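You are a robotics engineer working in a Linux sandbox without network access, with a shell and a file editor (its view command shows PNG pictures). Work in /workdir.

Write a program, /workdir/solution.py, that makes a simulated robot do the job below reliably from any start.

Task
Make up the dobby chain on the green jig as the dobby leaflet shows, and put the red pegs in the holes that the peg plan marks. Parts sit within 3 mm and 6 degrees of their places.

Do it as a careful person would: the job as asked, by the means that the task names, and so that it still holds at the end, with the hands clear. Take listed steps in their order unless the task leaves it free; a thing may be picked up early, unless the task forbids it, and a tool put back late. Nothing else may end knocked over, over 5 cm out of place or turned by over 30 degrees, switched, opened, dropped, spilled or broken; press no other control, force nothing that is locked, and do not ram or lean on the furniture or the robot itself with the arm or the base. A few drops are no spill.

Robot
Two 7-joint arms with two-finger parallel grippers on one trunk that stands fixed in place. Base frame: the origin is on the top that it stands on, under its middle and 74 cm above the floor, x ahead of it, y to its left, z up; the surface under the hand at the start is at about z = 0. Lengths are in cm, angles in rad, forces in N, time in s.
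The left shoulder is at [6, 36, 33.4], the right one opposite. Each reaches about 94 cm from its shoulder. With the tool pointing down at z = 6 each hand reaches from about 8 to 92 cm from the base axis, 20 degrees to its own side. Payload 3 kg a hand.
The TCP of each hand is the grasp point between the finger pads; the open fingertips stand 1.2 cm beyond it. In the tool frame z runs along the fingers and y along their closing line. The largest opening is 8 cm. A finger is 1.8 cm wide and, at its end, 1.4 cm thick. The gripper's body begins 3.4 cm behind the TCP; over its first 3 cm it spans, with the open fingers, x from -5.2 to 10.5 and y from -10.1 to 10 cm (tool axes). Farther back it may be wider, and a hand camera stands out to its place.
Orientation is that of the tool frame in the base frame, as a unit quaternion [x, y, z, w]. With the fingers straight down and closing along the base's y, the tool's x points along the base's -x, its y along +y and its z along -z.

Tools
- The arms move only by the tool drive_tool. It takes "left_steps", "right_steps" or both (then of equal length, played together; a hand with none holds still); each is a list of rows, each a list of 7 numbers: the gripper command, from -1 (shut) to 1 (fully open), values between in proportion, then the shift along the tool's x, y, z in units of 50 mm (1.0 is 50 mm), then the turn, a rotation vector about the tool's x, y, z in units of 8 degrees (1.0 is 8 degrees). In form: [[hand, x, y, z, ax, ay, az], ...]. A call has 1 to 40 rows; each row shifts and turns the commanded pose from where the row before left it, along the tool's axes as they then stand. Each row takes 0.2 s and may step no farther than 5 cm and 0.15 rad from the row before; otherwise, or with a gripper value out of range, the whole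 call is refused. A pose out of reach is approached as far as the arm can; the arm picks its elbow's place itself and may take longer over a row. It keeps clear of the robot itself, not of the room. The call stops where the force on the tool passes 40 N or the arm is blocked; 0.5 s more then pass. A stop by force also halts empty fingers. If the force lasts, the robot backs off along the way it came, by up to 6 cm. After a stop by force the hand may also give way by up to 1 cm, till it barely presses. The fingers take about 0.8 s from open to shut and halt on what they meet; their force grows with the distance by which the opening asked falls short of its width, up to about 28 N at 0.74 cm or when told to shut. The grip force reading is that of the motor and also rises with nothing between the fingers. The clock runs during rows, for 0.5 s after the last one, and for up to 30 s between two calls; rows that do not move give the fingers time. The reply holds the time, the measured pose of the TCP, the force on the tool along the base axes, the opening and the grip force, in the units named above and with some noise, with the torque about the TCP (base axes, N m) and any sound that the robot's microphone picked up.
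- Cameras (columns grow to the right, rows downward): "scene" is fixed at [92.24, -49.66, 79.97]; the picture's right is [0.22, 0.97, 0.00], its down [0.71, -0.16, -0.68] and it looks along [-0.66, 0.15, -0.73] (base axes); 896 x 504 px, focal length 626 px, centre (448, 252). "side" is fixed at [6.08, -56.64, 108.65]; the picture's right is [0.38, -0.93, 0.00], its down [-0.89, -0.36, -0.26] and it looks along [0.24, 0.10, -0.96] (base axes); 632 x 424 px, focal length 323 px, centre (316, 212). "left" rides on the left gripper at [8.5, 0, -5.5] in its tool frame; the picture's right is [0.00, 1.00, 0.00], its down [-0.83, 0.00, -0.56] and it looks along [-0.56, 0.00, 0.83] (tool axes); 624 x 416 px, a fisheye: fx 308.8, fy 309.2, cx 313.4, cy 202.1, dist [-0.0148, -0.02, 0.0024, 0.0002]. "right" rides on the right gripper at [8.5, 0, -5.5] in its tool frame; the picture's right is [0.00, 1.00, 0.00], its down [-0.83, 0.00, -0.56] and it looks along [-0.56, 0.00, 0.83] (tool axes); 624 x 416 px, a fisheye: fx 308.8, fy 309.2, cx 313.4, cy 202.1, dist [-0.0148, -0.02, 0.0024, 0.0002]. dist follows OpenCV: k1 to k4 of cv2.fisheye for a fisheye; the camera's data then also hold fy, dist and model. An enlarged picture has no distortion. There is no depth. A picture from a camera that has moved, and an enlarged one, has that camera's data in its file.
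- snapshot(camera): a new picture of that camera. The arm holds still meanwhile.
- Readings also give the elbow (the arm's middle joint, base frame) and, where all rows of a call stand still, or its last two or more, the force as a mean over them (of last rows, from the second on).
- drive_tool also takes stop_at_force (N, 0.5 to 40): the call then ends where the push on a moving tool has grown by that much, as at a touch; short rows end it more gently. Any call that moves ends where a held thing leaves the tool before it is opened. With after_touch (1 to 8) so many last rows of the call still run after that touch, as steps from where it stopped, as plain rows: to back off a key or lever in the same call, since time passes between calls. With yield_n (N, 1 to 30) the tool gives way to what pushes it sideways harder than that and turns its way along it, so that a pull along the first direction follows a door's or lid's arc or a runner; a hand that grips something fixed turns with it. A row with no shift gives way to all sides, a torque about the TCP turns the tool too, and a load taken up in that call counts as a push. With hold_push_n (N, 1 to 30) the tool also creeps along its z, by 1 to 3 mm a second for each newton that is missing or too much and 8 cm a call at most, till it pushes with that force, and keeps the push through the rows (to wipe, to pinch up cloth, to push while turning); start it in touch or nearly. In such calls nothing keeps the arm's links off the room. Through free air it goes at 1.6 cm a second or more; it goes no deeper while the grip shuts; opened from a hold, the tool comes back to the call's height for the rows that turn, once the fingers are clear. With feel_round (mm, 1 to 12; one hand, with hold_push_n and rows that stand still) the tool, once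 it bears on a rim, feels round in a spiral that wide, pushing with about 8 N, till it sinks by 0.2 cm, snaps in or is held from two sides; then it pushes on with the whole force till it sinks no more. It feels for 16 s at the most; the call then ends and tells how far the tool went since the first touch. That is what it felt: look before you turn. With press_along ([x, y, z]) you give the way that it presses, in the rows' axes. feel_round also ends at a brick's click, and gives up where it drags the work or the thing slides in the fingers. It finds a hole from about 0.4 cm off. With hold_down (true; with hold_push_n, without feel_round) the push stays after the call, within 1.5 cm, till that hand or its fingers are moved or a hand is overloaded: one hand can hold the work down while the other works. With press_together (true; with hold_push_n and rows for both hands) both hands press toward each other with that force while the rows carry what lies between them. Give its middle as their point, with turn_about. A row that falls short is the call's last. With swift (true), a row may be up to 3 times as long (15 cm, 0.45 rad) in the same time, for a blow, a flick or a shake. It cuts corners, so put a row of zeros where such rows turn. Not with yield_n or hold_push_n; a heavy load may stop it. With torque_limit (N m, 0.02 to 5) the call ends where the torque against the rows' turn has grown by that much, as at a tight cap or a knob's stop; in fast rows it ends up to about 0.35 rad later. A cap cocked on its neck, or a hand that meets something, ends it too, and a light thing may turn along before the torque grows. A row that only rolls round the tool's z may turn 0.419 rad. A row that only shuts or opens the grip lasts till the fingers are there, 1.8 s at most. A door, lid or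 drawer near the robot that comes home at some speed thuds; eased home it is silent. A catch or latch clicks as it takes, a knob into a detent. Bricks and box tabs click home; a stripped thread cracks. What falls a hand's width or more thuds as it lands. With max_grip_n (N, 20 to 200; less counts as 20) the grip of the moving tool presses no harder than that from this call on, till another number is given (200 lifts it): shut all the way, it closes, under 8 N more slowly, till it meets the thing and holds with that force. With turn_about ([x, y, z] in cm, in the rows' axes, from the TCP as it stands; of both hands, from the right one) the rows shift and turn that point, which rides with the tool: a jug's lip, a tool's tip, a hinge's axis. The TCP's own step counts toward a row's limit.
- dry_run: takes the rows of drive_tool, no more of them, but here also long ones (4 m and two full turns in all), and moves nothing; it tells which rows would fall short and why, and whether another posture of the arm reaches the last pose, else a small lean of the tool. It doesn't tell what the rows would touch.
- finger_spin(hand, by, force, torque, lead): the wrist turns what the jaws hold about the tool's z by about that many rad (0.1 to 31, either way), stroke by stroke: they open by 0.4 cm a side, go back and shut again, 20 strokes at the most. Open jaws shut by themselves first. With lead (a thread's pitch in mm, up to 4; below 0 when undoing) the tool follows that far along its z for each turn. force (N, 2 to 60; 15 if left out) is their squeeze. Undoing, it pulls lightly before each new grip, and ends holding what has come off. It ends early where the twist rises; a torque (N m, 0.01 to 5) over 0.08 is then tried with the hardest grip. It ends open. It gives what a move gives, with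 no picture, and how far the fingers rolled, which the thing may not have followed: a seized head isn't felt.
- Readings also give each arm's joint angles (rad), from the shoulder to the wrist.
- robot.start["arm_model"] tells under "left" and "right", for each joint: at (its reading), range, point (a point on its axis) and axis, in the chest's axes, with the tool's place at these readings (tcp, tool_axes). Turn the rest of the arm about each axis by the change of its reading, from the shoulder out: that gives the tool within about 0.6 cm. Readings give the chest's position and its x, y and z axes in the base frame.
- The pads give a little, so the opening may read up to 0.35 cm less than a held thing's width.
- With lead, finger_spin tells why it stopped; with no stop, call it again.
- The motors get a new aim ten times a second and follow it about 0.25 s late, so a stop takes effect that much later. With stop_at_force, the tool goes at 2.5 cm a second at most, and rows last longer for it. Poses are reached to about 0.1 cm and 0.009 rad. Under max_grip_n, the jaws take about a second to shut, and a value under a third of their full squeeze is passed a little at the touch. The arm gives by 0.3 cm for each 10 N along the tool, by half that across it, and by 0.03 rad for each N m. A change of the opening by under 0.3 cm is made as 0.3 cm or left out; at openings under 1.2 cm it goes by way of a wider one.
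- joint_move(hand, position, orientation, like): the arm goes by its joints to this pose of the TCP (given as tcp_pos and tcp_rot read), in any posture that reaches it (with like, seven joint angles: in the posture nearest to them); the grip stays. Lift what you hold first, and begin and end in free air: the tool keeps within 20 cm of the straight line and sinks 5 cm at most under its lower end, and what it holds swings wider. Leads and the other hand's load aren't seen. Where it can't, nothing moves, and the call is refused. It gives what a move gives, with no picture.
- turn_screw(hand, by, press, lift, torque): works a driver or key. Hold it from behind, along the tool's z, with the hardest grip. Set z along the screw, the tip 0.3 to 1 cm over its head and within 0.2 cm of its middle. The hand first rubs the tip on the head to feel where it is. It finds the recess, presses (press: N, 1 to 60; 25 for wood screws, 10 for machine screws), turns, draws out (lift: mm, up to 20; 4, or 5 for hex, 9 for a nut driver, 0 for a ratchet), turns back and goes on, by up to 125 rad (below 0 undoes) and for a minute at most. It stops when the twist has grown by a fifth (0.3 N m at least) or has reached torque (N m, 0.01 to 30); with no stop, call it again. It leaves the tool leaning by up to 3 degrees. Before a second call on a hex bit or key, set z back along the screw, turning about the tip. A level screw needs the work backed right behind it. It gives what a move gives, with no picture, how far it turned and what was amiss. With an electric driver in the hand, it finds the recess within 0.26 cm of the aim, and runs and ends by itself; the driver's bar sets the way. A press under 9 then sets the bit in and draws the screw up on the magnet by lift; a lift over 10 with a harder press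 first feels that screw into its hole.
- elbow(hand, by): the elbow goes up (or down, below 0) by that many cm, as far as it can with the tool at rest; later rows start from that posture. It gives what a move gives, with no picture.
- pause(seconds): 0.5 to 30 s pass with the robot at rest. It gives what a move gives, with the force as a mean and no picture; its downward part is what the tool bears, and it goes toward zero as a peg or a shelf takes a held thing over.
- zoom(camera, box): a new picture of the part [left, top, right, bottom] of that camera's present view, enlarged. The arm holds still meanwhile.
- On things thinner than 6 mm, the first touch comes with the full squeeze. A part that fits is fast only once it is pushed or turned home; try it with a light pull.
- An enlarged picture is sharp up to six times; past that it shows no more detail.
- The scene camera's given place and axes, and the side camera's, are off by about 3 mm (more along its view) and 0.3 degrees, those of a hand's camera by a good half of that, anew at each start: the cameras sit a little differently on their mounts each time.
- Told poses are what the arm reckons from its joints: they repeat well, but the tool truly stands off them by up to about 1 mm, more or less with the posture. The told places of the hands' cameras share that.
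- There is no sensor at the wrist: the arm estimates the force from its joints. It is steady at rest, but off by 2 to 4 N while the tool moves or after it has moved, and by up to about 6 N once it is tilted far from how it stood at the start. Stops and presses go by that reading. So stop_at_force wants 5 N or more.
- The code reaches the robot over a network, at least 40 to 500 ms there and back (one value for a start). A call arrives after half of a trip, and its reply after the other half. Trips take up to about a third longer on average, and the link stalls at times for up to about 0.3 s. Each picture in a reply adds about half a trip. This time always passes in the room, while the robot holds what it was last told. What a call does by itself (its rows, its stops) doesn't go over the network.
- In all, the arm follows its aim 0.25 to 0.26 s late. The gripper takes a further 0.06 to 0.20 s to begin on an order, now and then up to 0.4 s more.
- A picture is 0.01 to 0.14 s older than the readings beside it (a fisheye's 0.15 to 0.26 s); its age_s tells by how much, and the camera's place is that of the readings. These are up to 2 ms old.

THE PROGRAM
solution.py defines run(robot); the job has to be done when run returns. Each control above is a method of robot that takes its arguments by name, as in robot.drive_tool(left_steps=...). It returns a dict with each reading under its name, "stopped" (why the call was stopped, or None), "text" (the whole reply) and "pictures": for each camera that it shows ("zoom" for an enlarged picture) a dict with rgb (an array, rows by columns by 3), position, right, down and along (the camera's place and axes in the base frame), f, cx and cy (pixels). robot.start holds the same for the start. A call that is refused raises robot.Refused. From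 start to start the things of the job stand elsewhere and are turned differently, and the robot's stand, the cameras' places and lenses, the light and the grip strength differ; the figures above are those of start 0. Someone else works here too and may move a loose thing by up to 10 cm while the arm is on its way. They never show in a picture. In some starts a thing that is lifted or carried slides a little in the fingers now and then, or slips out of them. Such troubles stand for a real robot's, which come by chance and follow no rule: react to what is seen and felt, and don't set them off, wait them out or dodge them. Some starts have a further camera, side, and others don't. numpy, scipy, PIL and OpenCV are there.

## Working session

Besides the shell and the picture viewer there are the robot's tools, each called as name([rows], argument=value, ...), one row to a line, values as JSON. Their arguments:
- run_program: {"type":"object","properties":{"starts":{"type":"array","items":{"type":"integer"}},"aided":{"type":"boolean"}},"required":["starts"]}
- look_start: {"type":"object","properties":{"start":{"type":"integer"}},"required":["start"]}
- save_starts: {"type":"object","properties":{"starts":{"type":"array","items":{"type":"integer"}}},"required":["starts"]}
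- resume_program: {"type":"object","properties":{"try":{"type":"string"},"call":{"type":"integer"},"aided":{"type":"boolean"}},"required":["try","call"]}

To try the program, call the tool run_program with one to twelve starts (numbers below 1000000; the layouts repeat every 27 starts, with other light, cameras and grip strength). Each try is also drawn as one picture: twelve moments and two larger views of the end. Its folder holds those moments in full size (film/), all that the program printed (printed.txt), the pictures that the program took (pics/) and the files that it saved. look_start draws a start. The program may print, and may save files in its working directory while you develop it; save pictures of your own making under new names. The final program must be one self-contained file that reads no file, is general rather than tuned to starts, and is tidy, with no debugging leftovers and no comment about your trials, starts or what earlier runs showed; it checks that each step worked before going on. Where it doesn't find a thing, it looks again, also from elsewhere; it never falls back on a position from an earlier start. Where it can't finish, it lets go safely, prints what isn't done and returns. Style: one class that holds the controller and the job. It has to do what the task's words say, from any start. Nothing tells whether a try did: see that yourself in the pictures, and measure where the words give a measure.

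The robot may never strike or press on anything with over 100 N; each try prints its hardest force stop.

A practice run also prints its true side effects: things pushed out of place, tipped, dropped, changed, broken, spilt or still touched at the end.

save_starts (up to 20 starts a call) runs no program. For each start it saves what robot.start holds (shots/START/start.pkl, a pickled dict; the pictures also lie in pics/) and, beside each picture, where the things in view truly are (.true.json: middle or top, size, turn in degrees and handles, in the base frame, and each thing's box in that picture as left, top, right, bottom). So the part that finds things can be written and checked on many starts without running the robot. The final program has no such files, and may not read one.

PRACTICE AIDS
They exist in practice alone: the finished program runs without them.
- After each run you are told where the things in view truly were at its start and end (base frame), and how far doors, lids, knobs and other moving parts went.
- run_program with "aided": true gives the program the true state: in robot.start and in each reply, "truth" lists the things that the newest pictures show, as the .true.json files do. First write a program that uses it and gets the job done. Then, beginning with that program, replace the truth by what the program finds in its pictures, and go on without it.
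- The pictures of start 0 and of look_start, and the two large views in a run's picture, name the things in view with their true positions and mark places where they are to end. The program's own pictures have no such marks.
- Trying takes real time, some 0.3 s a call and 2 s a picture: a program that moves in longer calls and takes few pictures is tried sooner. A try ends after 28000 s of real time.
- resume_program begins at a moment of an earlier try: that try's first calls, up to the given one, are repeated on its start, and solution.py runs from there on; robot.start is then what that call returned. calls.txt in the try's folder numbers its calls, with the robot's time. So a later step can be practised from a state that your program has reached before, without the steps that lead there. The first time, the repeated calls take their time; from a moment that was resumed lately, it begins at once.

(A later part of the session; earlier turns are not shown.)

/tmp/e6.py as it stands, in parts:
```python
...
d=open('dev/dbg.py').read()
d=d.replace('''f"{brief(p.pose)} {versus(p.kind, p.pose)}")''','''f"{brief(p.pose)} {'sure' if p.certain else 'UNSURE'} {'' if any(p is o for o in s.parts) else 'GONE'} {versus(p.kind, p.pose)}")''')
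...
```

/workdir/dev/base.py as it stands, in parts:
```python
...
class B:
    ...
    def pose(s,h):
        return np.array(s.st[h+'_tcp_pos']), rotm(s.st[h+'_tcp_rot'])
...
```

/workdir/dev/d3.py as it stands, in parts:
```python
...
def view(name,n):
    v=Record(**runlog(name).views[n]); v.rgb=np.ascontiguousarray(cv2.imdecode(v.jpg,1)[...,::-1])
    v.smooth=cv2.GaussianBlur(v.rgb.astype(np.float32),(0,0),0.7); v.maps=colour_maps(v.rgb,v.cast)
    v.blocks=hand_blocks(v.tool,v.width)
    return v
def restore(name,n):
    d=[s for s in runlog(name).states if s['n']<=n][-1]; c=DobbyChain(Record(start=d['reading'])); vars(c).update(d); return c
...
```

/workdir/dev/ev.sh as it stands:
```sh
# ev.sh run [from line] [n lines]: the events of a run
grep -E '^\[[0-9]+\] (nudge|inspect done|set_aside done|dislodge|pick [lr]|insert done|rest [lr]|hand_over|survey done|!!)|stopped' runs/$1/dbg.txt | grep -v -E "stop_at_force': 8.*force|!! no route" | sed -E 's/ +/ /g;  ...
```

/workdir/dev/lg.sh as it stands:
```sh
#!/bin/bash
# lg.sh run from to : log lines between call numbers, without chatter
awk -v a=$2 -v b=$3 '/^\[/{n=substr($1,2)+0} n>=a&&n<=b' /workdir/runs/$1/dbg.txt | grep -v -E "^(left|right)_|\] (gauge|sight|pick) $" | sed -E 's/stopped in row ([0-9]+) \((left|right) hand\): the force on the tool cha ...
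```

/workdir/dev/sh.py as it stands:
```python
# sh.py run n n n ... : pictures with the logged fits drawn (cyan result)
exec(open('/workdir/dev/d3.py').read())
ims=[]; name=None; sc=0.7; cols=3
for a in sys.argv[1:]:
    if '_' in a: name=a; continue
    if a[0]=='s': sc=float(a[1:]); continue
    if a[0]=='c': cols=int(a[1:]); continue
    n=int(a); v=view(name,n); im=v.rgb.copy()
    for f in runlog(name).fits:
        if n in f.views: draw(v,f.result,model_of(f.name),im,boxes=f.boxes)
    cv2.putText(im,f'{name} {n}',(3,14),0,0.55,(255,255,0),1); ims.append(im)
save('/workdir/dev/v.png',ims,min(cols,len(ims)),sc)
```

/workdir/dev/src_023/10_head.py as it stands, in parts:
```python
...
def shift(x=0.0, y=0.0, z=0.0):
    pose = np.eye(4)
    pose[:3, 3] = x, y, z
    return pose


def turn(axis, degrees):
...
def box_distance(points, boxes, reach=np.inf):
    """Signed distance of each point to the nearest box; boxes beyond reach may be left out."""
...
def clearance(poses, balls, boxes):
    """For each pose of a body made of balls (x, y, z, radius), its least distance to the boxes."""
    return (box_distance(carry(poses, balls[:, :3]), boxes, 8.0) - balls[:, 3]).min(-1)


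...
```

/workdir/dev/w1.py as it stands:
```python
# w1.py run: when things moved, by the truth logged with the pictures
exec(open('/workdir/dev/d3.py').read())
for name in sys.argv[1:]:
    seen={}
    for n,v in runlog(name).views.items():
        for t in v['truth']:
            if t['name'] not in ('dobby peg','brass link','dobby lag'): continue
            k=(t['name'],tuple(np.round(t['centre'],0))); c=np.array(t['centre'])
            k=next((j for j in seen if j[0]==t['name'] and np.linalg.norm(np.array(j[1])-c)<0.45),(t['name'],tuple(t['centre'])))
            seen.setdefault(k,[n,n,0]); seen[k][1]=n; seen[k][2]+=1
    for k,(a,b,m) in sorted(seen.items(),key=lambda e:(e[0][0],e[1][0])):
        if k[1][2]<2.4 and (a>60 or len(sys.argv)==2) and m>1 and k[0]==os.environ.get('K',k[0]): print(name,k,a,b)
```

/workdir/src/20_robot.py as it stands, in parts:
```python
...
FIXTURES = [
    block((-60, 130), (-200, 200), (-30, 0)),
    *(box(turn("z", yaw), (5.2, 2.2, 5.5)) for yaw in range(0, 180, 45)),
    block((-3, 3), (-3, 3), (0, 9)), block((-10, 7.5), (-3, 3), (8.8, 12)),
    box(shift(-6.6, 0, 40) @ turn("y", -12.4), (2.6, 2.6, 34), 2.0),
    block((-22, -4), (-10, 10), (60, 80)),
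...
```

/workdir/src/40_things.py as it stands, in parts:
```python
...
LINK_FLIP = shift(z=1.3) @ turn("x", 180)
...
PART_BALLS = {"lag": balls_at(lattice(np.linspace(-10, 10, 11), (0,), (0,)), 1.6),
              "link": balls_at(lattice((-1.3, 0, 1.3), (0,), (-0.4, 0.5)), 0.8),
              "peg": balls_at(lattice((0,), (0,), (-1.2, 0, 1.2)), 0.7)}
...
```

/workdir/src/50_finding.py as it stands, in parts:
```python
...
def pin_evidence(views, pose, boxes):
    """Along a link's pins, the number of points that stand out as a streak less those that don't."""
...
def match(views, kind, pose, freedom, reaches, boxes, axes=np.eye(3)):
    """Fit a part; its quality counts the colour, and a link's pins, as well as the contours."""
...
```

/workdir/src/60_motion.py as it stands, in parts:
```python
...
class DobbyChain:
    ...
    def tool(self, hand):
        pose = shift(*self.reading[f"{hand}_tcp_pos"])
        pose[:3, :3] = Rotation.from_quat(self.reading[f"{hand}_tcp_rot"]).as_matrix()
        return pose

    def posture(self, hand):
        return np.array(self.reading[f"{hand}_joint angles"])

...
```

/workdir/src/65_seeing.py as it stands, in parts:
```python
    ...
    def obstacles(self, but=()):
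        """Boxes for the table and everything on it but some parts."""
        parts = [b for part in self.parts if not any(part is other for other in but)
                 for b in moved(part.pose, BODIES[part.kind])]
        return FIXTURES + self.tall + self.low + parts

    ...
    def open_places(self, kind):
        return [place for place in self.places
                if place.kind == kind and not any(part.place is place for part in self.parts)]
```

```bash
cd /workdir && f() { echo "== $1"; dev/lg.sh $1 $2 $3 185 | grep -v -E "fit top|gauge done" | tail -$4; }; f 028_start29 340 348 9; f 028_start32 124 133 9; f 028_start32 283 291 9; f 028_start31 312 317 7;  f 028_start35 331 358 26
```

```text
== 028_start29
[340] joint left 0 [ 9.11 79.16 36.96] w 8.0 F [-0.2 -0.3 0.8] t 625.4 
[341] joint right 0 [ 51.57 -59.59 51.21] w 8.0 F [ 1.5 0.5 -0.3] t 628.8 
[342] joint right 0 [53.54 -6.82 67.1 ] w 8.0 F [ 0.6 0.2 -0.2] t 631.1 
[343] joint right 0 [33.4 29.88 11.51] w 8.0 F [ 0.2 -0.3 -0.6] t 634.7 
[345] fit lag q0.77 n164 moved [-0.18 0.03 0. ] [0. 0. 0.25] | err [-0.14 0.01 0. ] tyaw 0.0 ttilt 0
[346] drive right 1 [33.39 29.88 11.5 ] w 3.88 F [ 0.3 -0.4 -0.5] t 638.1 
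[347] drive right 3 [33.09 29.93 6.1 ] w 3.88 F [-0.2 1. -0.6] t 639.5 
[348] drive right 10 {'stop_at_force': 8} [33.29 29.97 2.97] w 3.84 F [ 0.3 -0.5 -0.2] t 642.5 TOUCH r10
[348] !! pick the right hand was stopped on its way
== 028_start32
[126] next_pick done 0.7s [32.97 42.46 0.9 ] z[0. 0. 1.] yaw0.7 left w2.6 pitch15 gap0.54 tool [36.05 42.5 2.39] z[-0.26 -0. -0.97] yaw-179.3
[126] pick left w2.6 pitch15 gap0.54 tool [36.05 42.5 2.39] z[-0.26 -0. -0.97] yaw-179.3
[127] joint left 0 [46.01 35.74 15.42] w 7.99 F [-0.8 -1. -1.1] t 195.5 
[128] joint left 0 [36.06 42.48 11.69] w 7.99 F [-1.4 -0.2 -0.4] t 196.8 
[130] fit lag q0.72 n165 moved [0.08 0.1 0. ] [ 0. 0. -0.11] | err [0.06 0.07 0. ] tyaw 1.0 ttilt 0
[131] drive left 1 [36.05 42.48 11.68] w 3.43 F [-1.3 -0.5 -0.5] t 199.2 
[132] drive left 3 [36.13 42.59 6.15] w 3.43 F [-3. -2.3 -0.7] t 200.3 
[133] drive left 10 {'stop_at_force': 8} [36.22 42.6 2.85] w 3.43 F [-0.9 -2.1 -0.8] t 203.1 TOUCH r10
[133] !! pick the left hand was stopped on its way
== 028_start32
[283] pick left w4.0 pitch15 gap0.72 tool [44.89 8.26 2.87] z[-0.24 -0.1 -0.97] yaw-158.0
[284] joint left 0 [44.88 8.25 11.58] w 7.97 F [-2.2 -1. -0.7] t 441.2 
[286] fit link q0.41 n139 moved [0. 0.01 0. ] [0. 0. 0.08] | err [0.06 0.06 0. ] tyaw -158.0 ttilt 0
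[287] drive left 1 [44.86 8.24 11.58] w 4.99 F [-2.1 -0.9 -0.7] t 443.7 
[288] drive left 2 [44.94 8.33 6.64] w 4.99 F [-1.5 -1. 1.2] t 444.6 
[289] drive left 10 {'stop_at_force': 8} [44.88 8.27 2.91] w 4.99 F [-1.6 -0.9 0.7] t 447.2 
[290] drive left 1 [44.84 8.28 2.86] w 0.0 F [-1.6 -1. -0.7] t 448.6 
[291] drive left 1 [44.86 8.25 2.91] w 4.56 F [-0.7 -2.7 0.5] t 449.7 
[291] !! pick the left hand closed on 0.0 cm instead of a link
== 028_start31
[314] fit link q0.65 n31 moved [ 0.08 -0.05 -0.03] [ 1.24 0.6 -0.01] | err [ 0.05 -0.06 -0.08] tyaw -154.0 ttilt 1
[314] insert [ 37.65 -42.72 3.4 ] right w1.15 pitch42 gap1.00 tool [ 37.74 -42.75 5.25] z[-0.68 0.01 -0.74] yaw-179.5
[315] joint right 0 [ 37.76 -42.73 11.67] w 1.1 F [-1.7 -2.6 -0.9] t 438.5 
[317] fit link q0.60 n33 moved [ 0.03 -0.02 -0.1 ] [-0. -2.23 -0.02] | err [ 0.07 0.07 -0.17] tyaw -90.0 ttilt 2
[317] !! sight a lag is not to be seen in its slot
[317] !! insert a lag is not to be seen in its slot
[317] rest right
== 028_start35
[335] fit link q0.57 n50 moved [-0.03 0.07 -0. ] [0.21 0.05 0. ] | err [-0.08 0.14 0.01] tyaw -168.0 ttilt 1
[335] insert [37.89 -2.44 3.4 ] right w1.15 pitch15 gap0.93 tool [38.48 -2.5 5.21] z[-0.26 0. -0.97] yaw-180.0
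[336] joint right 0 [42.15 -4.09 14.88] w 1.09 F [-0.9 -1.2 -0.4] t 483.8 
[337] joint right 0 [38.43 -2.46 11.57] w 1.09 F [-1. -1.1 0.3] t 484.7 
[339] fit link q0.59 n54 moved [-0.11 -0.04 0.13] [-0. 2.38 0. ] | err [-0.05 0.06 0.09] tyaw 90.0 ttilt 0
[339] sight done 0.1s target-place [ 0. -0.1 0.12] held-target [-0.14 0.09 6.37]
[340] drive right 2 [38.5 -2.54 9.04] w 1.09 F [-1.4 0. 0.9] t 487.0 
[341] drive right 4 {'stop_at_force': 10} [38.68 -2.56 7.42] w 1.09 F [-0.5 -0.4 8.6] t 488.3 
[343] fit link q0.52 n49 moved [-0.01 0. -0. ] [-0.04 1.51 -0. ] | err [0.03 0.06 0.12] tyaw 92.0 ttilt 1
[343] sight done 0.1s target-place [-0.01 -0.13 0.13] held-target [0.15 0.03 2.19]
[344] drive right 4 {'stop_at_force': 8} [38.73 -2.51 7.05] w 1.09 F [ 4.1 0.6 12.2] t 491.0 
[345] drive right 11 {'stop_at_force': 8} [38.76 -2.52 6.46] w 1.09 F [ 0.2 -0.6 2.3] t 492.8 TOUCH r6
[346] drive right 4 {'feel_round': 4} [38.69 -2.45 6.48] w 1.09 F [ 0.7 -3.2 8.4] t 509.7 
[347] drive right 2 {'stop_at_force': 10} [38.3 -2.58 6.84] w 1.09 F [-0.2 -0.1 -0.4] t 510.7 
[349] fit link q0.34 n53 moved [-0.2 0.01 0.07] [-0.05 4.42 0.01] | err [ 0.01 0.04 -0.32] tyaw 91.0 ttilt 18
[349] sight done 0.2s target-place [-0.04 -0.15 0.12] held-target [-0.35 0.03 1.66]
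[350] drive right 4 {'stop_at_force': 8} [38.56 -2.58 6.75] w 1.09 F [-1. 0.8 -0.3] t 513.4 
[351] drive right 10 {'stop_at_force': 8} [38.58 -2.55 6.66] w 1.09 F [-0.7 1. 1.8] t 514.7 TOUCH r4
[352] drive right 4 {'feel_round': 4} [38.65 -2.62 6.64] w 1.09 F [-0.3 1.4 6.9] t 531.6 
[353] drive right 2 {'stop_at_force': 10} [38.4 -2.8 6.76] w 1.09 F [-0.5 0.3 -0.6] t 532.6 
[355] fit link q0.36 n57 moved [-0.06 0. 0.03] [-0.03 1.09 0. ] | err [-0.02 0.04 -0.3 ] tyaw 91.0 ttilt 14
[355] sight done 0.1s target-place [-0.06 -0.14 0.12] held-target [-0.15 -0.18 1.58]
[356] drive right 2 {'stop_at_force': 8} [38.55 -2.56 6.72] w 1.09 F [-1.4 -0.7 -0.4] t 534.8 
[357] drive right 10 {'stop_at_force': 8} [38.6 -2.54 6.68] w 1.09 F [-1.4 0.2 0.8] t 536.1 TOUCH r3
[358] drive right 4 {'feel_round': 4} [38.6 -2.67 6.69] w 1.09 F [-0.6 0.3 6.4] t 553.2 
[358] !! insert a link would not go into its place
```

```bash
cd /workdir && dev/lg.sh 028_start29 1135 1153 185 | grep -v -E "fit top" | tail -18; dev/ev.sh 028_start29 1 400 150 | grep -v -E "insert done True|feel_round|refused" | awk '{n=substr($1,2)+0} n>1150' | head -50
```

```text
[1144] fit peg q0.36 n35 moved [ 0.03 -0.08 0.49] [3.81 3.86 0.02] | err [ 0.11 -0.17 -0.21] tyaw 2.0 ttilt 4
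[1144] fit peg q0.21 n25 moved [-0.03 0. 0.07] [-1.12 -1.13 -0. ] | err [ 0.88 -0.91 0.04] tyaw 2.0 ttilt 4
[1144] fit peg q0.28 n22 moved [ 0.11 -0.2 0.2 ] [0.77 0.78 0. ] | err [ 0.61 -0.7 -0.32] tyaw 2.0 ttilt 4
[1144] fit peg q0.30 n41 moved [ 0.6 -0.64 0.07] [-6.25 -6.33 -0.03] | err [ 0.25 -0.31 -0.59] tyaw 2.0 ttilt 4
[1144] fit peg q0.07 n46 moved [ 0.33 -0.38 0.32] [-0.79 -0.8 -0. ] | err [-0.51 0.43 -0.02] tyaw 2.0 ttilt 4
[1144] fit peg q0.35 n36 moved [-0.03 0.02 0.07] [-0.43 -0.44 -0. ] | err [ 0.08 -0.14 -0.14] tyaw 2.0 ttilt 4
[1144] gauge done 0.1s tool in part [-0.49 0.04 2.33] z[-0.25 0. -0.97] yaw179.9
[1144] sight done 0.2s target-place [-0.27 -0.14 -0. ] held-target [ 0.18 -0.16 1.84]
[1145] drive left 4 {'stop_at_force': 8} [26.2 14.36 7.87] w 1.12 F [-1.3 -1.1 2.6] t 2113.9 
[1146] drive left 10 {'stop_at_force': 8} [26.27 14.29 7.14] w 1.12 F [-1.8 0.4 3.4] t 2116.0 TOUCH r7
[1147] drive left 4 {'feel_round': 4} [26.42 13.97 6.65] w 1.16 F [1.8 1.7 6.9] t 2133.2 
[1148] drive left 1 [26.4 13.97 6.65] w 1.76 F [-0.1 0.4 1. ] t 2135.0 
[1149] drive left 3 [26.36 13.92 10.25] w 1.76 F [-0.4 -0.6 0. ] t 2136.4 
[1150] drive left 2 [26.74 13.96 12.95] w 1.76 F [-1.1 -0.2 0.3] t 2137.6 
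[1151] drive left 1 [26.74 13.96 12.92] w 8.0 F [-1.1 -0.2 0.4] t 2139.2 
[1153] fit peg q0.01 n41 moved [-0. -0.01 0. ] [0. 0. 0.] 
[1153] !! insert a peg does not sit in its place
[1153] survey 
[1153] !! insert a peg does not sit in its place
[1219] inspect done [29.27 13.9 2.4] z[-0.2 -0.98 0.] yaw-101.6 sure | err [0.07 0. -0.3] tyaw 155.0 ttilt 99
[1219] survey done 
[1219] dislodge peg [29.27 13.9 2.4] z[-0.2 -0.98 0.] yaw-101.6
[1219] set_aside done False
[1219] pick left w1.2 pitch0 gap1.00 tool [26.81 2.87 5.5] z[0. 0. -1.] yaw135.2
[1230] rest left
[1234] drive left 16 {'stop_at_force': 6} [41.27 27.08 3.36] w 1.16 F [-1.2 0.3 1.7] t 2337.0 stopped in row 16 (left hand): the force on the tool cha
[1247] inspect done [41.21 27.11 1.8] z[0. 0. 1.] yaw0.0 sure | err [0.11 0.01 0.] tyaw -42.0 ttilt 0
[1247] set_aside done True
[1247] pick right w1.15 pitch0 gap0.94 tool [28.96 16.68 4.98] z[0. 0. -1.] yaw-179.8
[1261] rest right
[1265] drive right 16 {'stop_at_force': 6} [25.29 27.21 2.64] w 1.12 F [0. 0.7 1.3] t 2393.7 stopped in row 16 (right hand): the force on the tool cha
[1280] inspect done [25.36 27.07 1.1] z[0. 0. 1.] yaw90.1 sure | err [-0.04 0.07 0.] tyaw 180.0 ttilt 0
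[1280] set_aside done True
[1280] pick right w1.15 pitch0 gap0.94 tool [29.03 -2.52 4.98] z[0. 0. -1.] yaw-179.8
[1291] rest right
[1308] inspect done [36.31 26.92 1.1] z[0. 0. 1.] yaw90.4 UNSURE | err [-0.19 -0.08 0.] tyaw 0.0 ttilt 180
[1308] set_aside done True
[1308] pick right w2.6 pitch0 gap0.27 tool [26.79 7.07 4.] z[0. 0. -1.] yaw-89.8
[1319] rest right
[1323] drive right 16 {'stop_at_force': 6} [41.66 -36.87 2.58] w 2.52 F [0. 2. 1.9] t 2491.8 stopped in row 16 (right hand): the force on the tool cha
[1336] inspect done [41.61 -36.84 0.9] z[0. 0. 1.] yaw-0.2 sure | err [0.01 0.06 0.] tyaw 180.0 ttilt 0
[1336] set_aside done True
[1336] set_aside done False
[1336] nudge right draw [-3.06 -2.57 0.] cost -5.0 tool [24.33 12.73 3.75] z[0. 0. -1.] yaw-90.0
[1339] drive right 20 {'stop_at_force': 6} [24.38 12.73 4.42] w 7.96 F [1.1 1.8 3.3] t 2536.8 stopped in row 20 (right hand): the force on the tool ch
[1353] inspect done [28.34 12.88 2.4] z[-0.22 -0.98 0.] yaw-102.6 sure | err [-0.06 0.08 0.] tyaw -11.0 ttilt 90
[1353] nudge done [28.34 12.88 2.4] z[-0.22 -0.98 0.] yaw-102.6
[1353] pick right w3.6 pitch90 gap0.17 tool [28.17 12.81 3.61] z[-0.06 0.14 -0.99] yaw167.4
[1364] rest right
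[1368] drive right 16 {'stop_at_force': 6} [28.65 34.64 1.75] w 3.52 F [0.1 0.6 2.9] t 2585.7 stopped in row 16 (right hand): the force on the tool ch
[1386] inspect done [28.75 35.01 0.6] z[1. -0.02 0.] yaw-1.2 sure | err [0.05 0.01 0.] tyaw 89.0 ttilt 90
[1386] set_aside done True
[1386] dislodge done True
[1386] pick right w2.6 pitch0 gap1.00 tool [41.61 -36.84 2.2] z[0. 0. -1.] yaw179.8
[1397] drive right 3 [41.59 -36.94 5.93] w 0.0 F [0.7 1.4 1.1] t 2641.6 stopped in row 3 (right hand): the held thing left the tool; the commanded pos
[1400] !! gauge a lag slipped out of the right hand
[1400] !! pick a lag slipped out of the right hand
[1470] inspect done [36.62 26.97 1.1] z[0. 0. -1.] yaw90.3 sure | err [0.12 -0.03 0.] tyaw 0.0 ttilt 180
[1470] survey done 
[1470] pick right w2.6 pitch0 gap1.00 tool [41.67 -37.44 2.2] z[0. 0. -1.] yaw1.9
[1501] pick right w1.15 pitch0 gap1.00 tool [25.36 27.07 2.68] z[0. 0. -1.] yaw-89.9
[1528] pick left w4.0 pitch180 gap0.70 tool [36.62 26.97 1.35] z[0. 0. -1.] yaw-179.7
[1542] hand_over 
[1573] pick left w1.2 pitch44 gap0.84 tool [30.07 34.98 1.62] z[-0.72 0.01 -0.69] yaw178.8
[1606] pick left w1.2 pitch0 gap1.00 tool [41.21 27.11 3.3] z[0. 0. -1.] yaw165.0
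[1636] pick left w1.2 pitch90 gap0.59 tool [45.97 4.16 1.34] z[0. 0. -1.] yaw-178.0
[1647] hand_over 
[1730] survey done 
```

```bash
cd /workdir && K='brass link' python3 dev/w1.py 028_start32; python3 dev/sh.py 028_start35 339 343 349 028_start31 317 028_start29 1144 028_start32 286 s0.6 c3; grep -E "^\[(337|34[0-6])\]" runs/028_start35/calls.txt | head -3; sed -n 340,346p runs/028_start35/calls.txt | cut -c1-200
```

```text
028_start32 ('brass link', (9.7, 1.2, 1.1)) 13 461
028_start32 ('brass link', (25.6, -31.8, 1.1)) 13 346
028_start32 ('brass link', (44.3, 8.0, 1.1)) 13 286
028_start32 ('brass link', (48.5, -10.0, 1.1)) 13 374
028_start32 ('brass link', (46.5, -2.3, 1.1)) 13 401
028_start32 ('brass link', (18.4, -2.4, 1.1)) 13 429
028_start32 ('brass link', (49.8, 4.5, 1.1)) 297 494
340 487.0 s drive_tool
341 488.3 s drive_tool
342 489.4 s pause
343 489.4 s zoom
344 491.0 s drive_tool
345 492.8 s drive_tool
346 509.7 s drive_tool
```

View /workdir/dev/v.png

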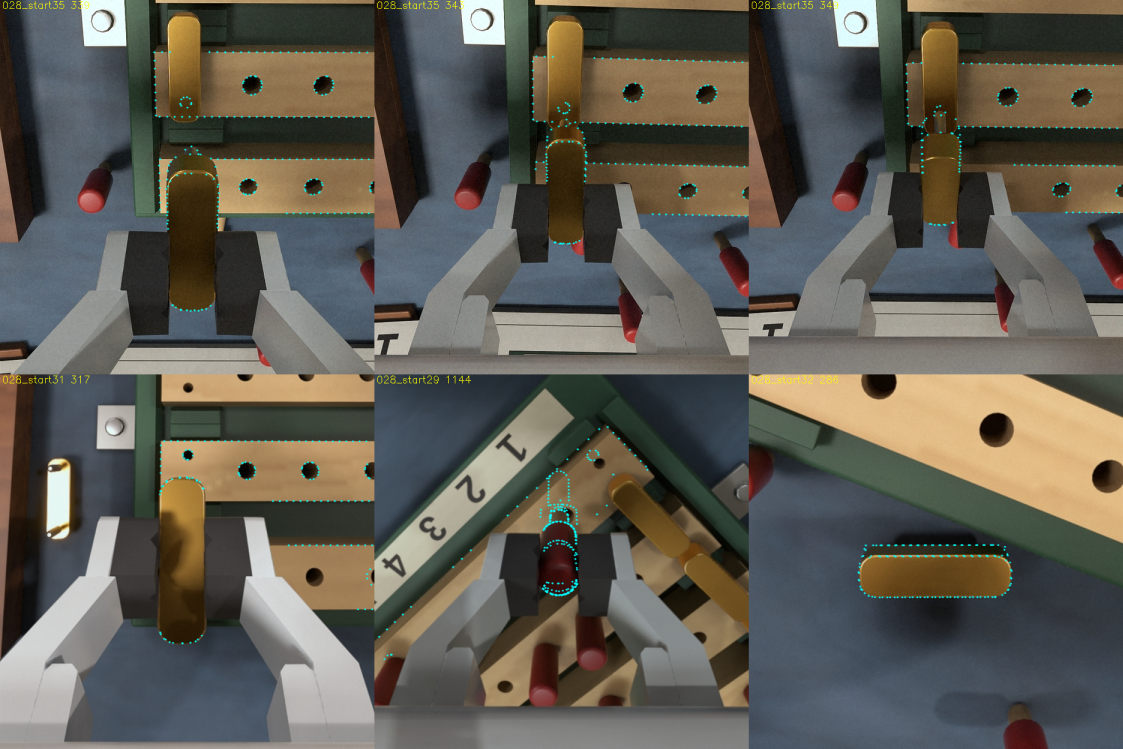

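```bash
cd /workdir && dev/lg.sh 028_start29 1136 1144 185 | grep -E "fit top|sight done|insert"; dev/lg.sh 028_start31 317 317 185 | grep -E "fit top"; cat > dev/q2.py <<'E'
exec(open('/workdir/dev/d3.py').read())
c=restore('028_start35',343)
for n in (339,343,349):
    v=view('028_start35',n); b=v.balls[-24:]
    print(n,(box_distance(b[:,:3],c.tall+FIXTURES[1:7])-b[:,3])[10:].round(1))
    print(b[[17,22],:3].round(1), v.tool[:3,3])
print(c.posture('right'),c.posture('left'))
for b in c.tall[:4]: print(b.pose[:3,3].round(1),b.half)
E
python3 dev/q2.py
python3 - <<'E'
import re,glob,numpy as np
rows=[]
for f in sorted(glob.glob('/workdir/runs/02[38]_start*/dbg.txt')):
    for l in open(f):
        m=re.search(r'fit top q([\d.]+) n(\d+) moved \[([^\]]*)\]',l)
        if m: rows.append([float(m[1]),int(m[2]),*map(float,m[3].split())])
r=np.array(rows); r=r[r[:,1]>20]; d=np.hypot(r[:,2],r[:,3])
print(len(r))
for a,b in ((0,.25),(.25,.35),(.35,.45),(.45,.55),(.55,.7),(.7,1)):
    s=(r[:,0]>=a)&(r[:,0]<b); print(a,b,s.sum(),np.percentile(d[s],[50,90,99,100]).round(2),np.percentile(r[s,1],[10,50]))
E
```

```text
[1138] fit top q0.32 n53 moved [-0.22 -0.14 -0.02] [ 0. 0. -0.3] 
[1138] sight done 0.1s target-place [-0.18 -0.14 -0.02] held-target [ 0.36 -0.01 2.11]
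[1144] fit top q0.29 n44 moved [-0.31 -0.14 -0. ] [ 0. 0. -0.3] 
[1144] sight done 0.2s target-place [-0.27 -0.14 -0. ] held-target [ 0.18 -0.16 1.84]
[317] fit top q0.80 n94 moved [0.21 0.19 0.1 ] [ 0. 0. -0.] 
[317] fit top q0.21 n21 moved [0.28 0.02 0.04] [ 0. 0. -0.] 
339 [26.8 28.9 31.4 35.1 39.1 43.6 48.5 49.8 48.  48.9 46.6 47.2 46.3 48.5]
[[ 16.  -24.4  62.3]
 [ 26.  -17.6  58.4]] [38.45 -2.47 11.57]
343 [26.9 29.1 31.6 35.3 39.3 43.7 46.8 48.2 46.6 47.9 44.6 45.2 44.1 46.6]
[[ 18.3 -22.8  60.7]
 [ 27.9 -16.3  55.5]] [38.68 -2.55  7.42]
349 [26.9 29.1 31.6 35.3 39.3 43.7 46.7 48.1 46.5 47.9 44.6 45.2 43.7 46.5]
[[ 18.3 -22.7  60.7]
 [ 27.7 -16.1  55.1]] [38.31 -2.59  6.83]
[ 1.31  0.18  0.04  2.44 -0.18  0.76 -0.29] [-1.53 -0.4   0.03  2.4   0.01  1.1  -1.51]
[61.4 13.  12. ] [15.35 21.    1.52]
[62.4 13.   0.3] [ 8.41 21.    1.25]
[ 60.7 -20.    8. ] [10.7   9.7   1.52]
[ 61.2 -20.    0.2] [5.62 9.7  1.25]
993
0 0.25 1 [0.28 0.28 0.28 0.28] [21. 21.]
0.25 0.35 4 [0.28 0.33 0.34 0.34] [41.2 48.5]
0.35 0.45 48 [0.14 0.24 0.32 0.36] [41.1 67. ]
0.45 0.55 176 [0.11 0.22 0.31 0.35] [39.  66.5]
0.55 0.7 711 [0.12 0.22 0.29 0.37] [60. 86.]
0.7 1 53 [0.12 0.23 0.26 0.28] [56.4 73. ]
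```

```bash
cd /workdir && python3 - <<'E'
import re,glob,numpy as np,collections
W=collections.defaultdict(list); Q=collections.defaultdict(list); FR=collections.defaultdict(lambda:[0,0,0])
for f in sorted(glob.glob('/workdir/runs/02[38]_start*/dbg.txt')):
    L=open(f).read().split('\n'); w=None; last=None; ins=None
    for i,l in enumerate(L):
        m=re.match(r'\[\d+\] pick (left|right) w([\d.]+)',l)
        if m: w=float(m[2]); k=0
        if w and "stop_at_force': 8" in l and 'drive' in L[i+1]:
            m=re.search(r' w ([\d.]+)',L[i+1]); W[w].append(float(m[1])); w=None
        m=re.match(r'\[\d+\] insert \[.*\] (left|right) w([\d.]+) pitch(\d+)',l)
        if m: ins=(float(m[2]),int(m[3])>22); fr=0
        if 'feel_round' in l: fr+=1
        m=re.search(r'fit (\w+) q([\d.]+) n(\d+) moved \[([^\]]*)\]',l)
        if m: last=m
        if 'insert done' in l and 'True' in l:
            Q[last[1]].append((float(last[2]),int(last[3]),float(last[4].split()[2]),f[14:25],l[:6])); FR[ins][0]+=1; FR[ins][1]+=fr>0
        if '!! insert a' in l and 'slip' not in l: FR[ins][2]+=1
for w,v in W.items(): v=np.array(v); print(w,len(v),np.percentile(v,[0,2,10,50,90,98,100]).round(2))
for k,v in Q.items():
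    print(k,len(v),np.percentile([a[0] for a in v],[0,2,10,50,90]).round(2),np.percentile([a[2] for a in v],[0,2,50,98,100]).round(2)); print('   ',sorted(v)[:5])
print(dict(FR))
E
dev/lg.sh 028_start27 668 670 | grep fit
```

```text
0.7 3 [0.57 0.57 0.57 0.57 0.59 0.59 0.59]
2.6 53 [2.51 2.51 2.52 2.54 2.56 2.56 2.58]
1.15 64 [0.81 1.04 1.09 1.11 1.12 1.12 1.12]
4.0 23 [0.   0.   3.87 3.92 3.94 3.94 3.94]
1.2 111 [1.06 1.07 1.1  1.12 1.16 1.16 1.16]
0.85 4 [0.8  0.8  0.8  0.81 0.83 0.84 0.84]
3.6 1 [3.52 3.52 3.52 3.52 3.52 3.52 3.52]
lag 96 [0.61 0.65 0.69 0.77 0.82] [-0.06 -0.04  0.06  0.15  0.17]
    [(0.61, 126, 0.04, '028_start27', '[207] '), (0.61, 164, 0.02, '023_start16', '[127] '), (0.65, 164, 0.09, '028_start27', '[261] '), (0.66, 155, 0.08, '023_start23', '[137] '), (0.66, 169, 0.06, '023_start23', '[166] ')]
link 144 [0.24 0.34 0.39 0.43 0.49] [-0.36 -0.27  0.06  0.18  0.2 ]
    [(0.24, 96, -0.22, '028_start27', '[670] '), (0.29, 62, -0.02, '028_start35', '[320] '), (0.33, 77, 0.2, '023_start14', '[326] '), (0.34, 77, 0.18, '028_start29', '[536] '), (0.35, 83, 0.1, '023_start17', '[374] ')]
peg 207 [0.29 0.32 0.34 0.39 0.44] [-0.03  0.    0.08  0.16  0.26]
    [(0.29, 47, 0.05, '028_start37', '[679] '), (0.3, 44, 0.08, '028_start31', '[716] '), (0.3, 47, 0.08, '028_start31', '[840] '), (0.32, 44, 0.12, '028_start32', '[626] '), (0.32, 52, 0.0, '028_start32', '[598] ')]
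{(2.6, False): [85, 32, 0], (1.15, False): [108, 15, 1], (1.15, True): [15, 2, 1], (1.2, True): [26, 3, 0], (1.2, False): [181, 0, 1], (2.6, True): [11, 2, 0], (4.0, False): [20, 7, 1], (4.0, True): [1, 0, 0]}
[670] fit link q0.24 n96 moved [ 0.04 -0.18 -0.22] [0. 0. 0.] | err [ 0.07 0.6 -0.91] tyaw -89.0 ttilt 90
```

```bash
cd /workdir && cat dev/i4.py | head -40; cat > dev/q3.py <<'E'
exec(open('/workdir/dev/d3.py').read())
name='028_start27'
c=restore(name,640); views=[view(name,n) for n in (620,623,626)]
part=[p for p in c.parts if p.kind=='link' and not p.place][0]
boxes=c.obstacles(but=[part])[1:]
seat=c.open_places('link')[0].pose
def show(tag,f): print(tag,round(f.quality,2),f.count,f.pose[:3,3].round(2),f.pose[:3,2].round(2),'pins',round(pin_evidence(views,f.pose,boxes),1),round(pin_evidence(views,f.pose@LINK_FLIP,boxes),1),'clear',clearance(f.pose,PART_BALLS['link'],boxes).round(2))
show('seat',match(views,'link',seat,(0.15,0.15,0.15,0,0,1),(0.6,0.25,0.12),boxes))
p0=shift(28.79,-43.22,3.58)@turn('z',-6)
lv=match(views,'link',p0,(0.5,0.5,0.1,0,0,12),(1,.6,.4),boxes); show('level',lv)
for r in (0,-35,35,-70,70,-105,105):
    f=match(views,'link',lv.pose@shift(z=0.65)@turn('x',r)@shift(z=-0.65),(0.5,0.5,0.5,15,15,12),(1,.6,.4),boxes); show(r,f)
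E
python3 dev/q3.py
```

```text
# quality terms of logged single-picture link fits
exec(open('/workdir/dev/d3.py').read())
for a in sys.argv[1:]:
    name,n=a.split(':'); n=int(n); v=view(name,n)
    for f in runlog(name).fits:
        if f.n==n and f.name in KINDS:
            r=fit([v],f.pose,MODELS[f.name],f.freedom,f.reaches,f.boxes,f.axes); c=carry(r.pose,[(0,0,0.2)])
            print(a,f'q{r.quality:.2f} colour {colour_share([v],f.name,r.pose,f.boxes):.2f} pins {pin_evidence([v],r.pose,f.boxes):.1f} {pin_evidence([v],r.pose@LINK_FLIP,f.boxes):.1f}',sample(v.smooth,project(v,c)[None])[0,0])
seat 0.15 326 [ 28.84 -42.98   3.12] [0. 0. 1.] pins 0.0 -13.5 clear -1.42
level 0.43 374 [ 28.83 -43.12   3.79] [0. 0. 1.] pins 0.0 -18.4 clear -1.01
0 0.58 373 [ 28.86 -42.98   3.73] [-0.04 -0.3   0.95] pins 0.0 -28.8 clear -1.06
-35 0.58 464 [ 28.78 -43.68   3.95] [0.08 0.79 0.61] pins 12.3 -19.7 clear -0.48
35 0.57 374 [ 28.86 -42.97   3.74] [-0.03 -0.31  0.95] pins 0.0 -29.6 clear -1.04
-70 0.57 463 [ 28.78 -43.68   3.95] [0.08 0.8  0.6 ] pins 12.3 -19.1 clear -0.48
70 0.38 421 [ 28.88 -42.8    3.83] [-0.07 -0.69  0.72] pins -1.3 -6.9 clear -0.86
-105 0.1 469 [ 28.78 -43.69   4.45] [ 0.1   0.79 -0.61] pins -9.0 2.0 clear -0.28
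105 0.14 470 [ 28.89 -42.65   4.74] [-0.09 -0.8  -0.59] pins -19.8 11.6 clear 0.05
```

```bash
cd /workdir && python3 - <<'E'
import re,glob,numpy as np,collections
R=collections.defaultdict(list)
for f in sorted(glob.glob('/workdir/runs/02[38]_start*/dbg.txt')):
    L=open(f).read().split('\n')
    for i,l in enumerate(L):
        m=re.match(r'\[\d+\] insert \[.*\] (left|right) w([\d.]+) pitch(\d+)',l)
        if m: ins=float(m[2])
        if 'feel_round' in l:
            P=[np.array(re.search(r'\} \[([^\]]*)\]',x)[1].split(),float) for x in (L[i-1],l)]
            T=[float(re.search(r' t ([\d.]+)',x)[1]) for x in (L[i-1],l)]
            out=next(('again' if 'feel_round' in x else 'ok' if 'done' in x else 'BAD') for x in L[i+1:] if 'feel_round' in x or 'insert done' in x or '!! insert' in x)
            R[ins].append(f"{P[0][2]-P[1][2]:.2f}/{np.hypot(*(P[0]-P[1])[:2]):.2f}/{T[1]-T[0]:.0f}s{'S' if 'sank' in l else '-'}{'' if out=='ok' else out}")
for k,v in R.items(): print(k,' '.join(v))
E
```

```text
2.6 0.27/0.14/7sS 0.43/0.18/7sS 0.48/0.12/9sS 0.39/0.21/7sS 0.41/0.05/7sS 0.33/0.15/7sS 0.37/0.16/7sS 0.25/0.13/7sS 0.32/0.11/7sS 0.42/0.12/7sS 0.33/0.12/7sS 0.31/0.13/7sS 0.48/0.08/5sS 0.51/0.12/7sS 0.67/0.31/5sS 0.41/0.14/9sS 0.36/0.25/10sS 0.31/0.06/7sS 0.27/0.10/7sS 0.38/0.15/9sS 0.36/0.17/7sS 0.38/0.15/8sS 0.30/0.13/7sS 0.27/0.10/6sS 0.23/0.09/5sS 0.36/0.22/9sS 0.22/0.06/6sS 0.49/0.21/7sS 0.43/0.06/6sS 0.53/0.13/9sS 0.43/0.10/7sS 0.27/0.08/6sS 0.32/0.06/8sS 0.34/0.15/8sS
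1.15 1.38/0.33/6sS 1.31/0.21/4sS 1.32/0.24/5sS 1.29/0.11/4sS 1.31/0.14/4sS 1.28/0.17/7sS 1.28/0.13/4sS 1.30/0.23/4sS 1.28/0.31/4sS 1.34/0.17/3sS 1.29/0.12/3sS 1.25/0.06/4sS 1.28/0.30/6sS 1.31/0.14/4sS 1.30/0.25/5sS 1.15/0.51/6sS -0.02/0.10/17s-again 0.02/0.10/17s-again -0.01/0.13/17s-BAD 1.30/0.20/4sS
4.0 1.33/0.22/6sS 1.22/0.15/6sS 1.35/0.23/6sS 1.32/0.13/4sS 0.88/0.35/8sSBAD 1.25/0.10/4sS 1.30/0.25/5sS 1.29/0.13/4sS
1.2 0.68/0.26/17s-again 0.49/0.35/17s-BAD 1.25/0.06/3sS 1.19/0.20/7sS 1.42/0.14/5sS
```

```bash
cd /workdir && python3 - <<'E'
import re,glob,numpy as np,collections
R=collections.defaultdict(list)
for f in sorted(glob.glob('/workdir/runs/02[38]_start*/dbg.txt')):
    L=open(f).read().split('\n'); z=None; st=None
    for i,l in enumerate(L):
        m=re.match(r'\[\d+\] insert \[.*\] (left|right) w([\d.]+) pitch(\d+)',l)
        if m: ins=float(m[2])
        m=re.search(r'(drive|joint) \w+ \d+ (\{.*\} | )\[([^\]]*)\] w',l)
        if m: z=float(m[3].split()[2])
        m=re.search(r'sight done.*held-target \[([^\]]*)\]',l)
        if m: off=float(m[1].split()[2])-z
        if ("stop_at_force': 8" in l or 'feel_round' in l) and re.search(r'drive \w+ 1  \[',L[i+1]) and 'pick' not in ''.join(L[i-9:i]) and any('sight done' in x for x in L[i-3:i]):
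            out=next(('ok' if 'done' in x else 'BAD') for x in L[i+1:] if 'insert done' in x or '!! insert' in x)
            R[ins,'feel' in l].append(z+off)
            if out=='BAD' or z+off>0.2: print(f[14:25],l[:7],ins,'feel' in l,round(z+off,2),out)
for k,v in sorted(R.items()): print(k,len(v),np.percentile(v,[0,5,50,95,100]).round(2))
E
```

```text
023_start11 [205]   2.6 False 0.27 ok
023_start14 [87]    2.6 False 0.26 ok
023_start14 [114]   2.6 False 0.26 ok
023_start15 [509]   1.15 False 0.29 ok
023_start17 [253]   2.6 False 0.33 ok
023_start19 [185]   2.6 False 0.31 ok
023_start19 [472]   1.2 False 0.22 ok
023_start20 [206]   2.6 False 0.3 ok
023_start21 [127]   2.6 False 0.24 ok
023_start6/ [144]   2.6 False 0.25 ok
023_start6/ [198]   2.6 False 0.31 ok
028_start27 [377]   2.6 False 0.23 ok
028_start27 [546]   4.0 True 0.19 BAD
028_start28 [291]   2.6 False 0.24 ok
028_start28 [412]   1.15 True 0.2 ok
028_start29 [275]   2.6 False 0.31 ok
028_start29 [1147]  1.2 True 0.31 BAD
028_start29 [1495]  2.6 False 0.28 ok
028_start29 [1567]  1.15 False 0.24 ok
028_start30 [274]   2.6 False 0.23 ok
028_start30 [603]   1.15 False 0.35 ok
028_start31 [624]   1.2 False 0.24 ok
028_start32 [195]   2.6 False 0.33 ok
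028_start32 [221]   2.6 False 0.25 ok
028_start35 [176]   2.6 False 0.29 ok
028_start35 [231]   2.6 False 0.27 ok
028_start35 [314]   1.15 True 0.89 ok
028_start36 [144]   2.6 False 0.24 ok
028_start37 [226]   2.6 False 0.28 ok
028_start37 [253]   2.6 False 0.29 ok
028_start37 [370]   1.15 False 0.25 ok
028_start49 [238]   2.6 False 0.3 ok
(1.15, False) 106 [-0.32 -0.2  -0.02  0.13  0.35]
(1.15, True) 17 [-0.2  -0.17 -0.03  0.34  0.89]
(1.2, False) 204 [-0.18 -0.12 -0.07  0.03  0.24]
(1.2, True) 4 [0.   0.   0.04 0.27 0.31]
(2.6, False) 62 [0.   0.02 0.12 0.31 0.33]
(2.6, True) 34 [-0.14 -0.09  0.04  0.1   0.11]
(4.0, False) 14 [-0.12 -0.12 -0.06  0.01  0.02]
(4.0, True) 8 [-0.23 -0.21 -0.13  0.09  0.19]
```

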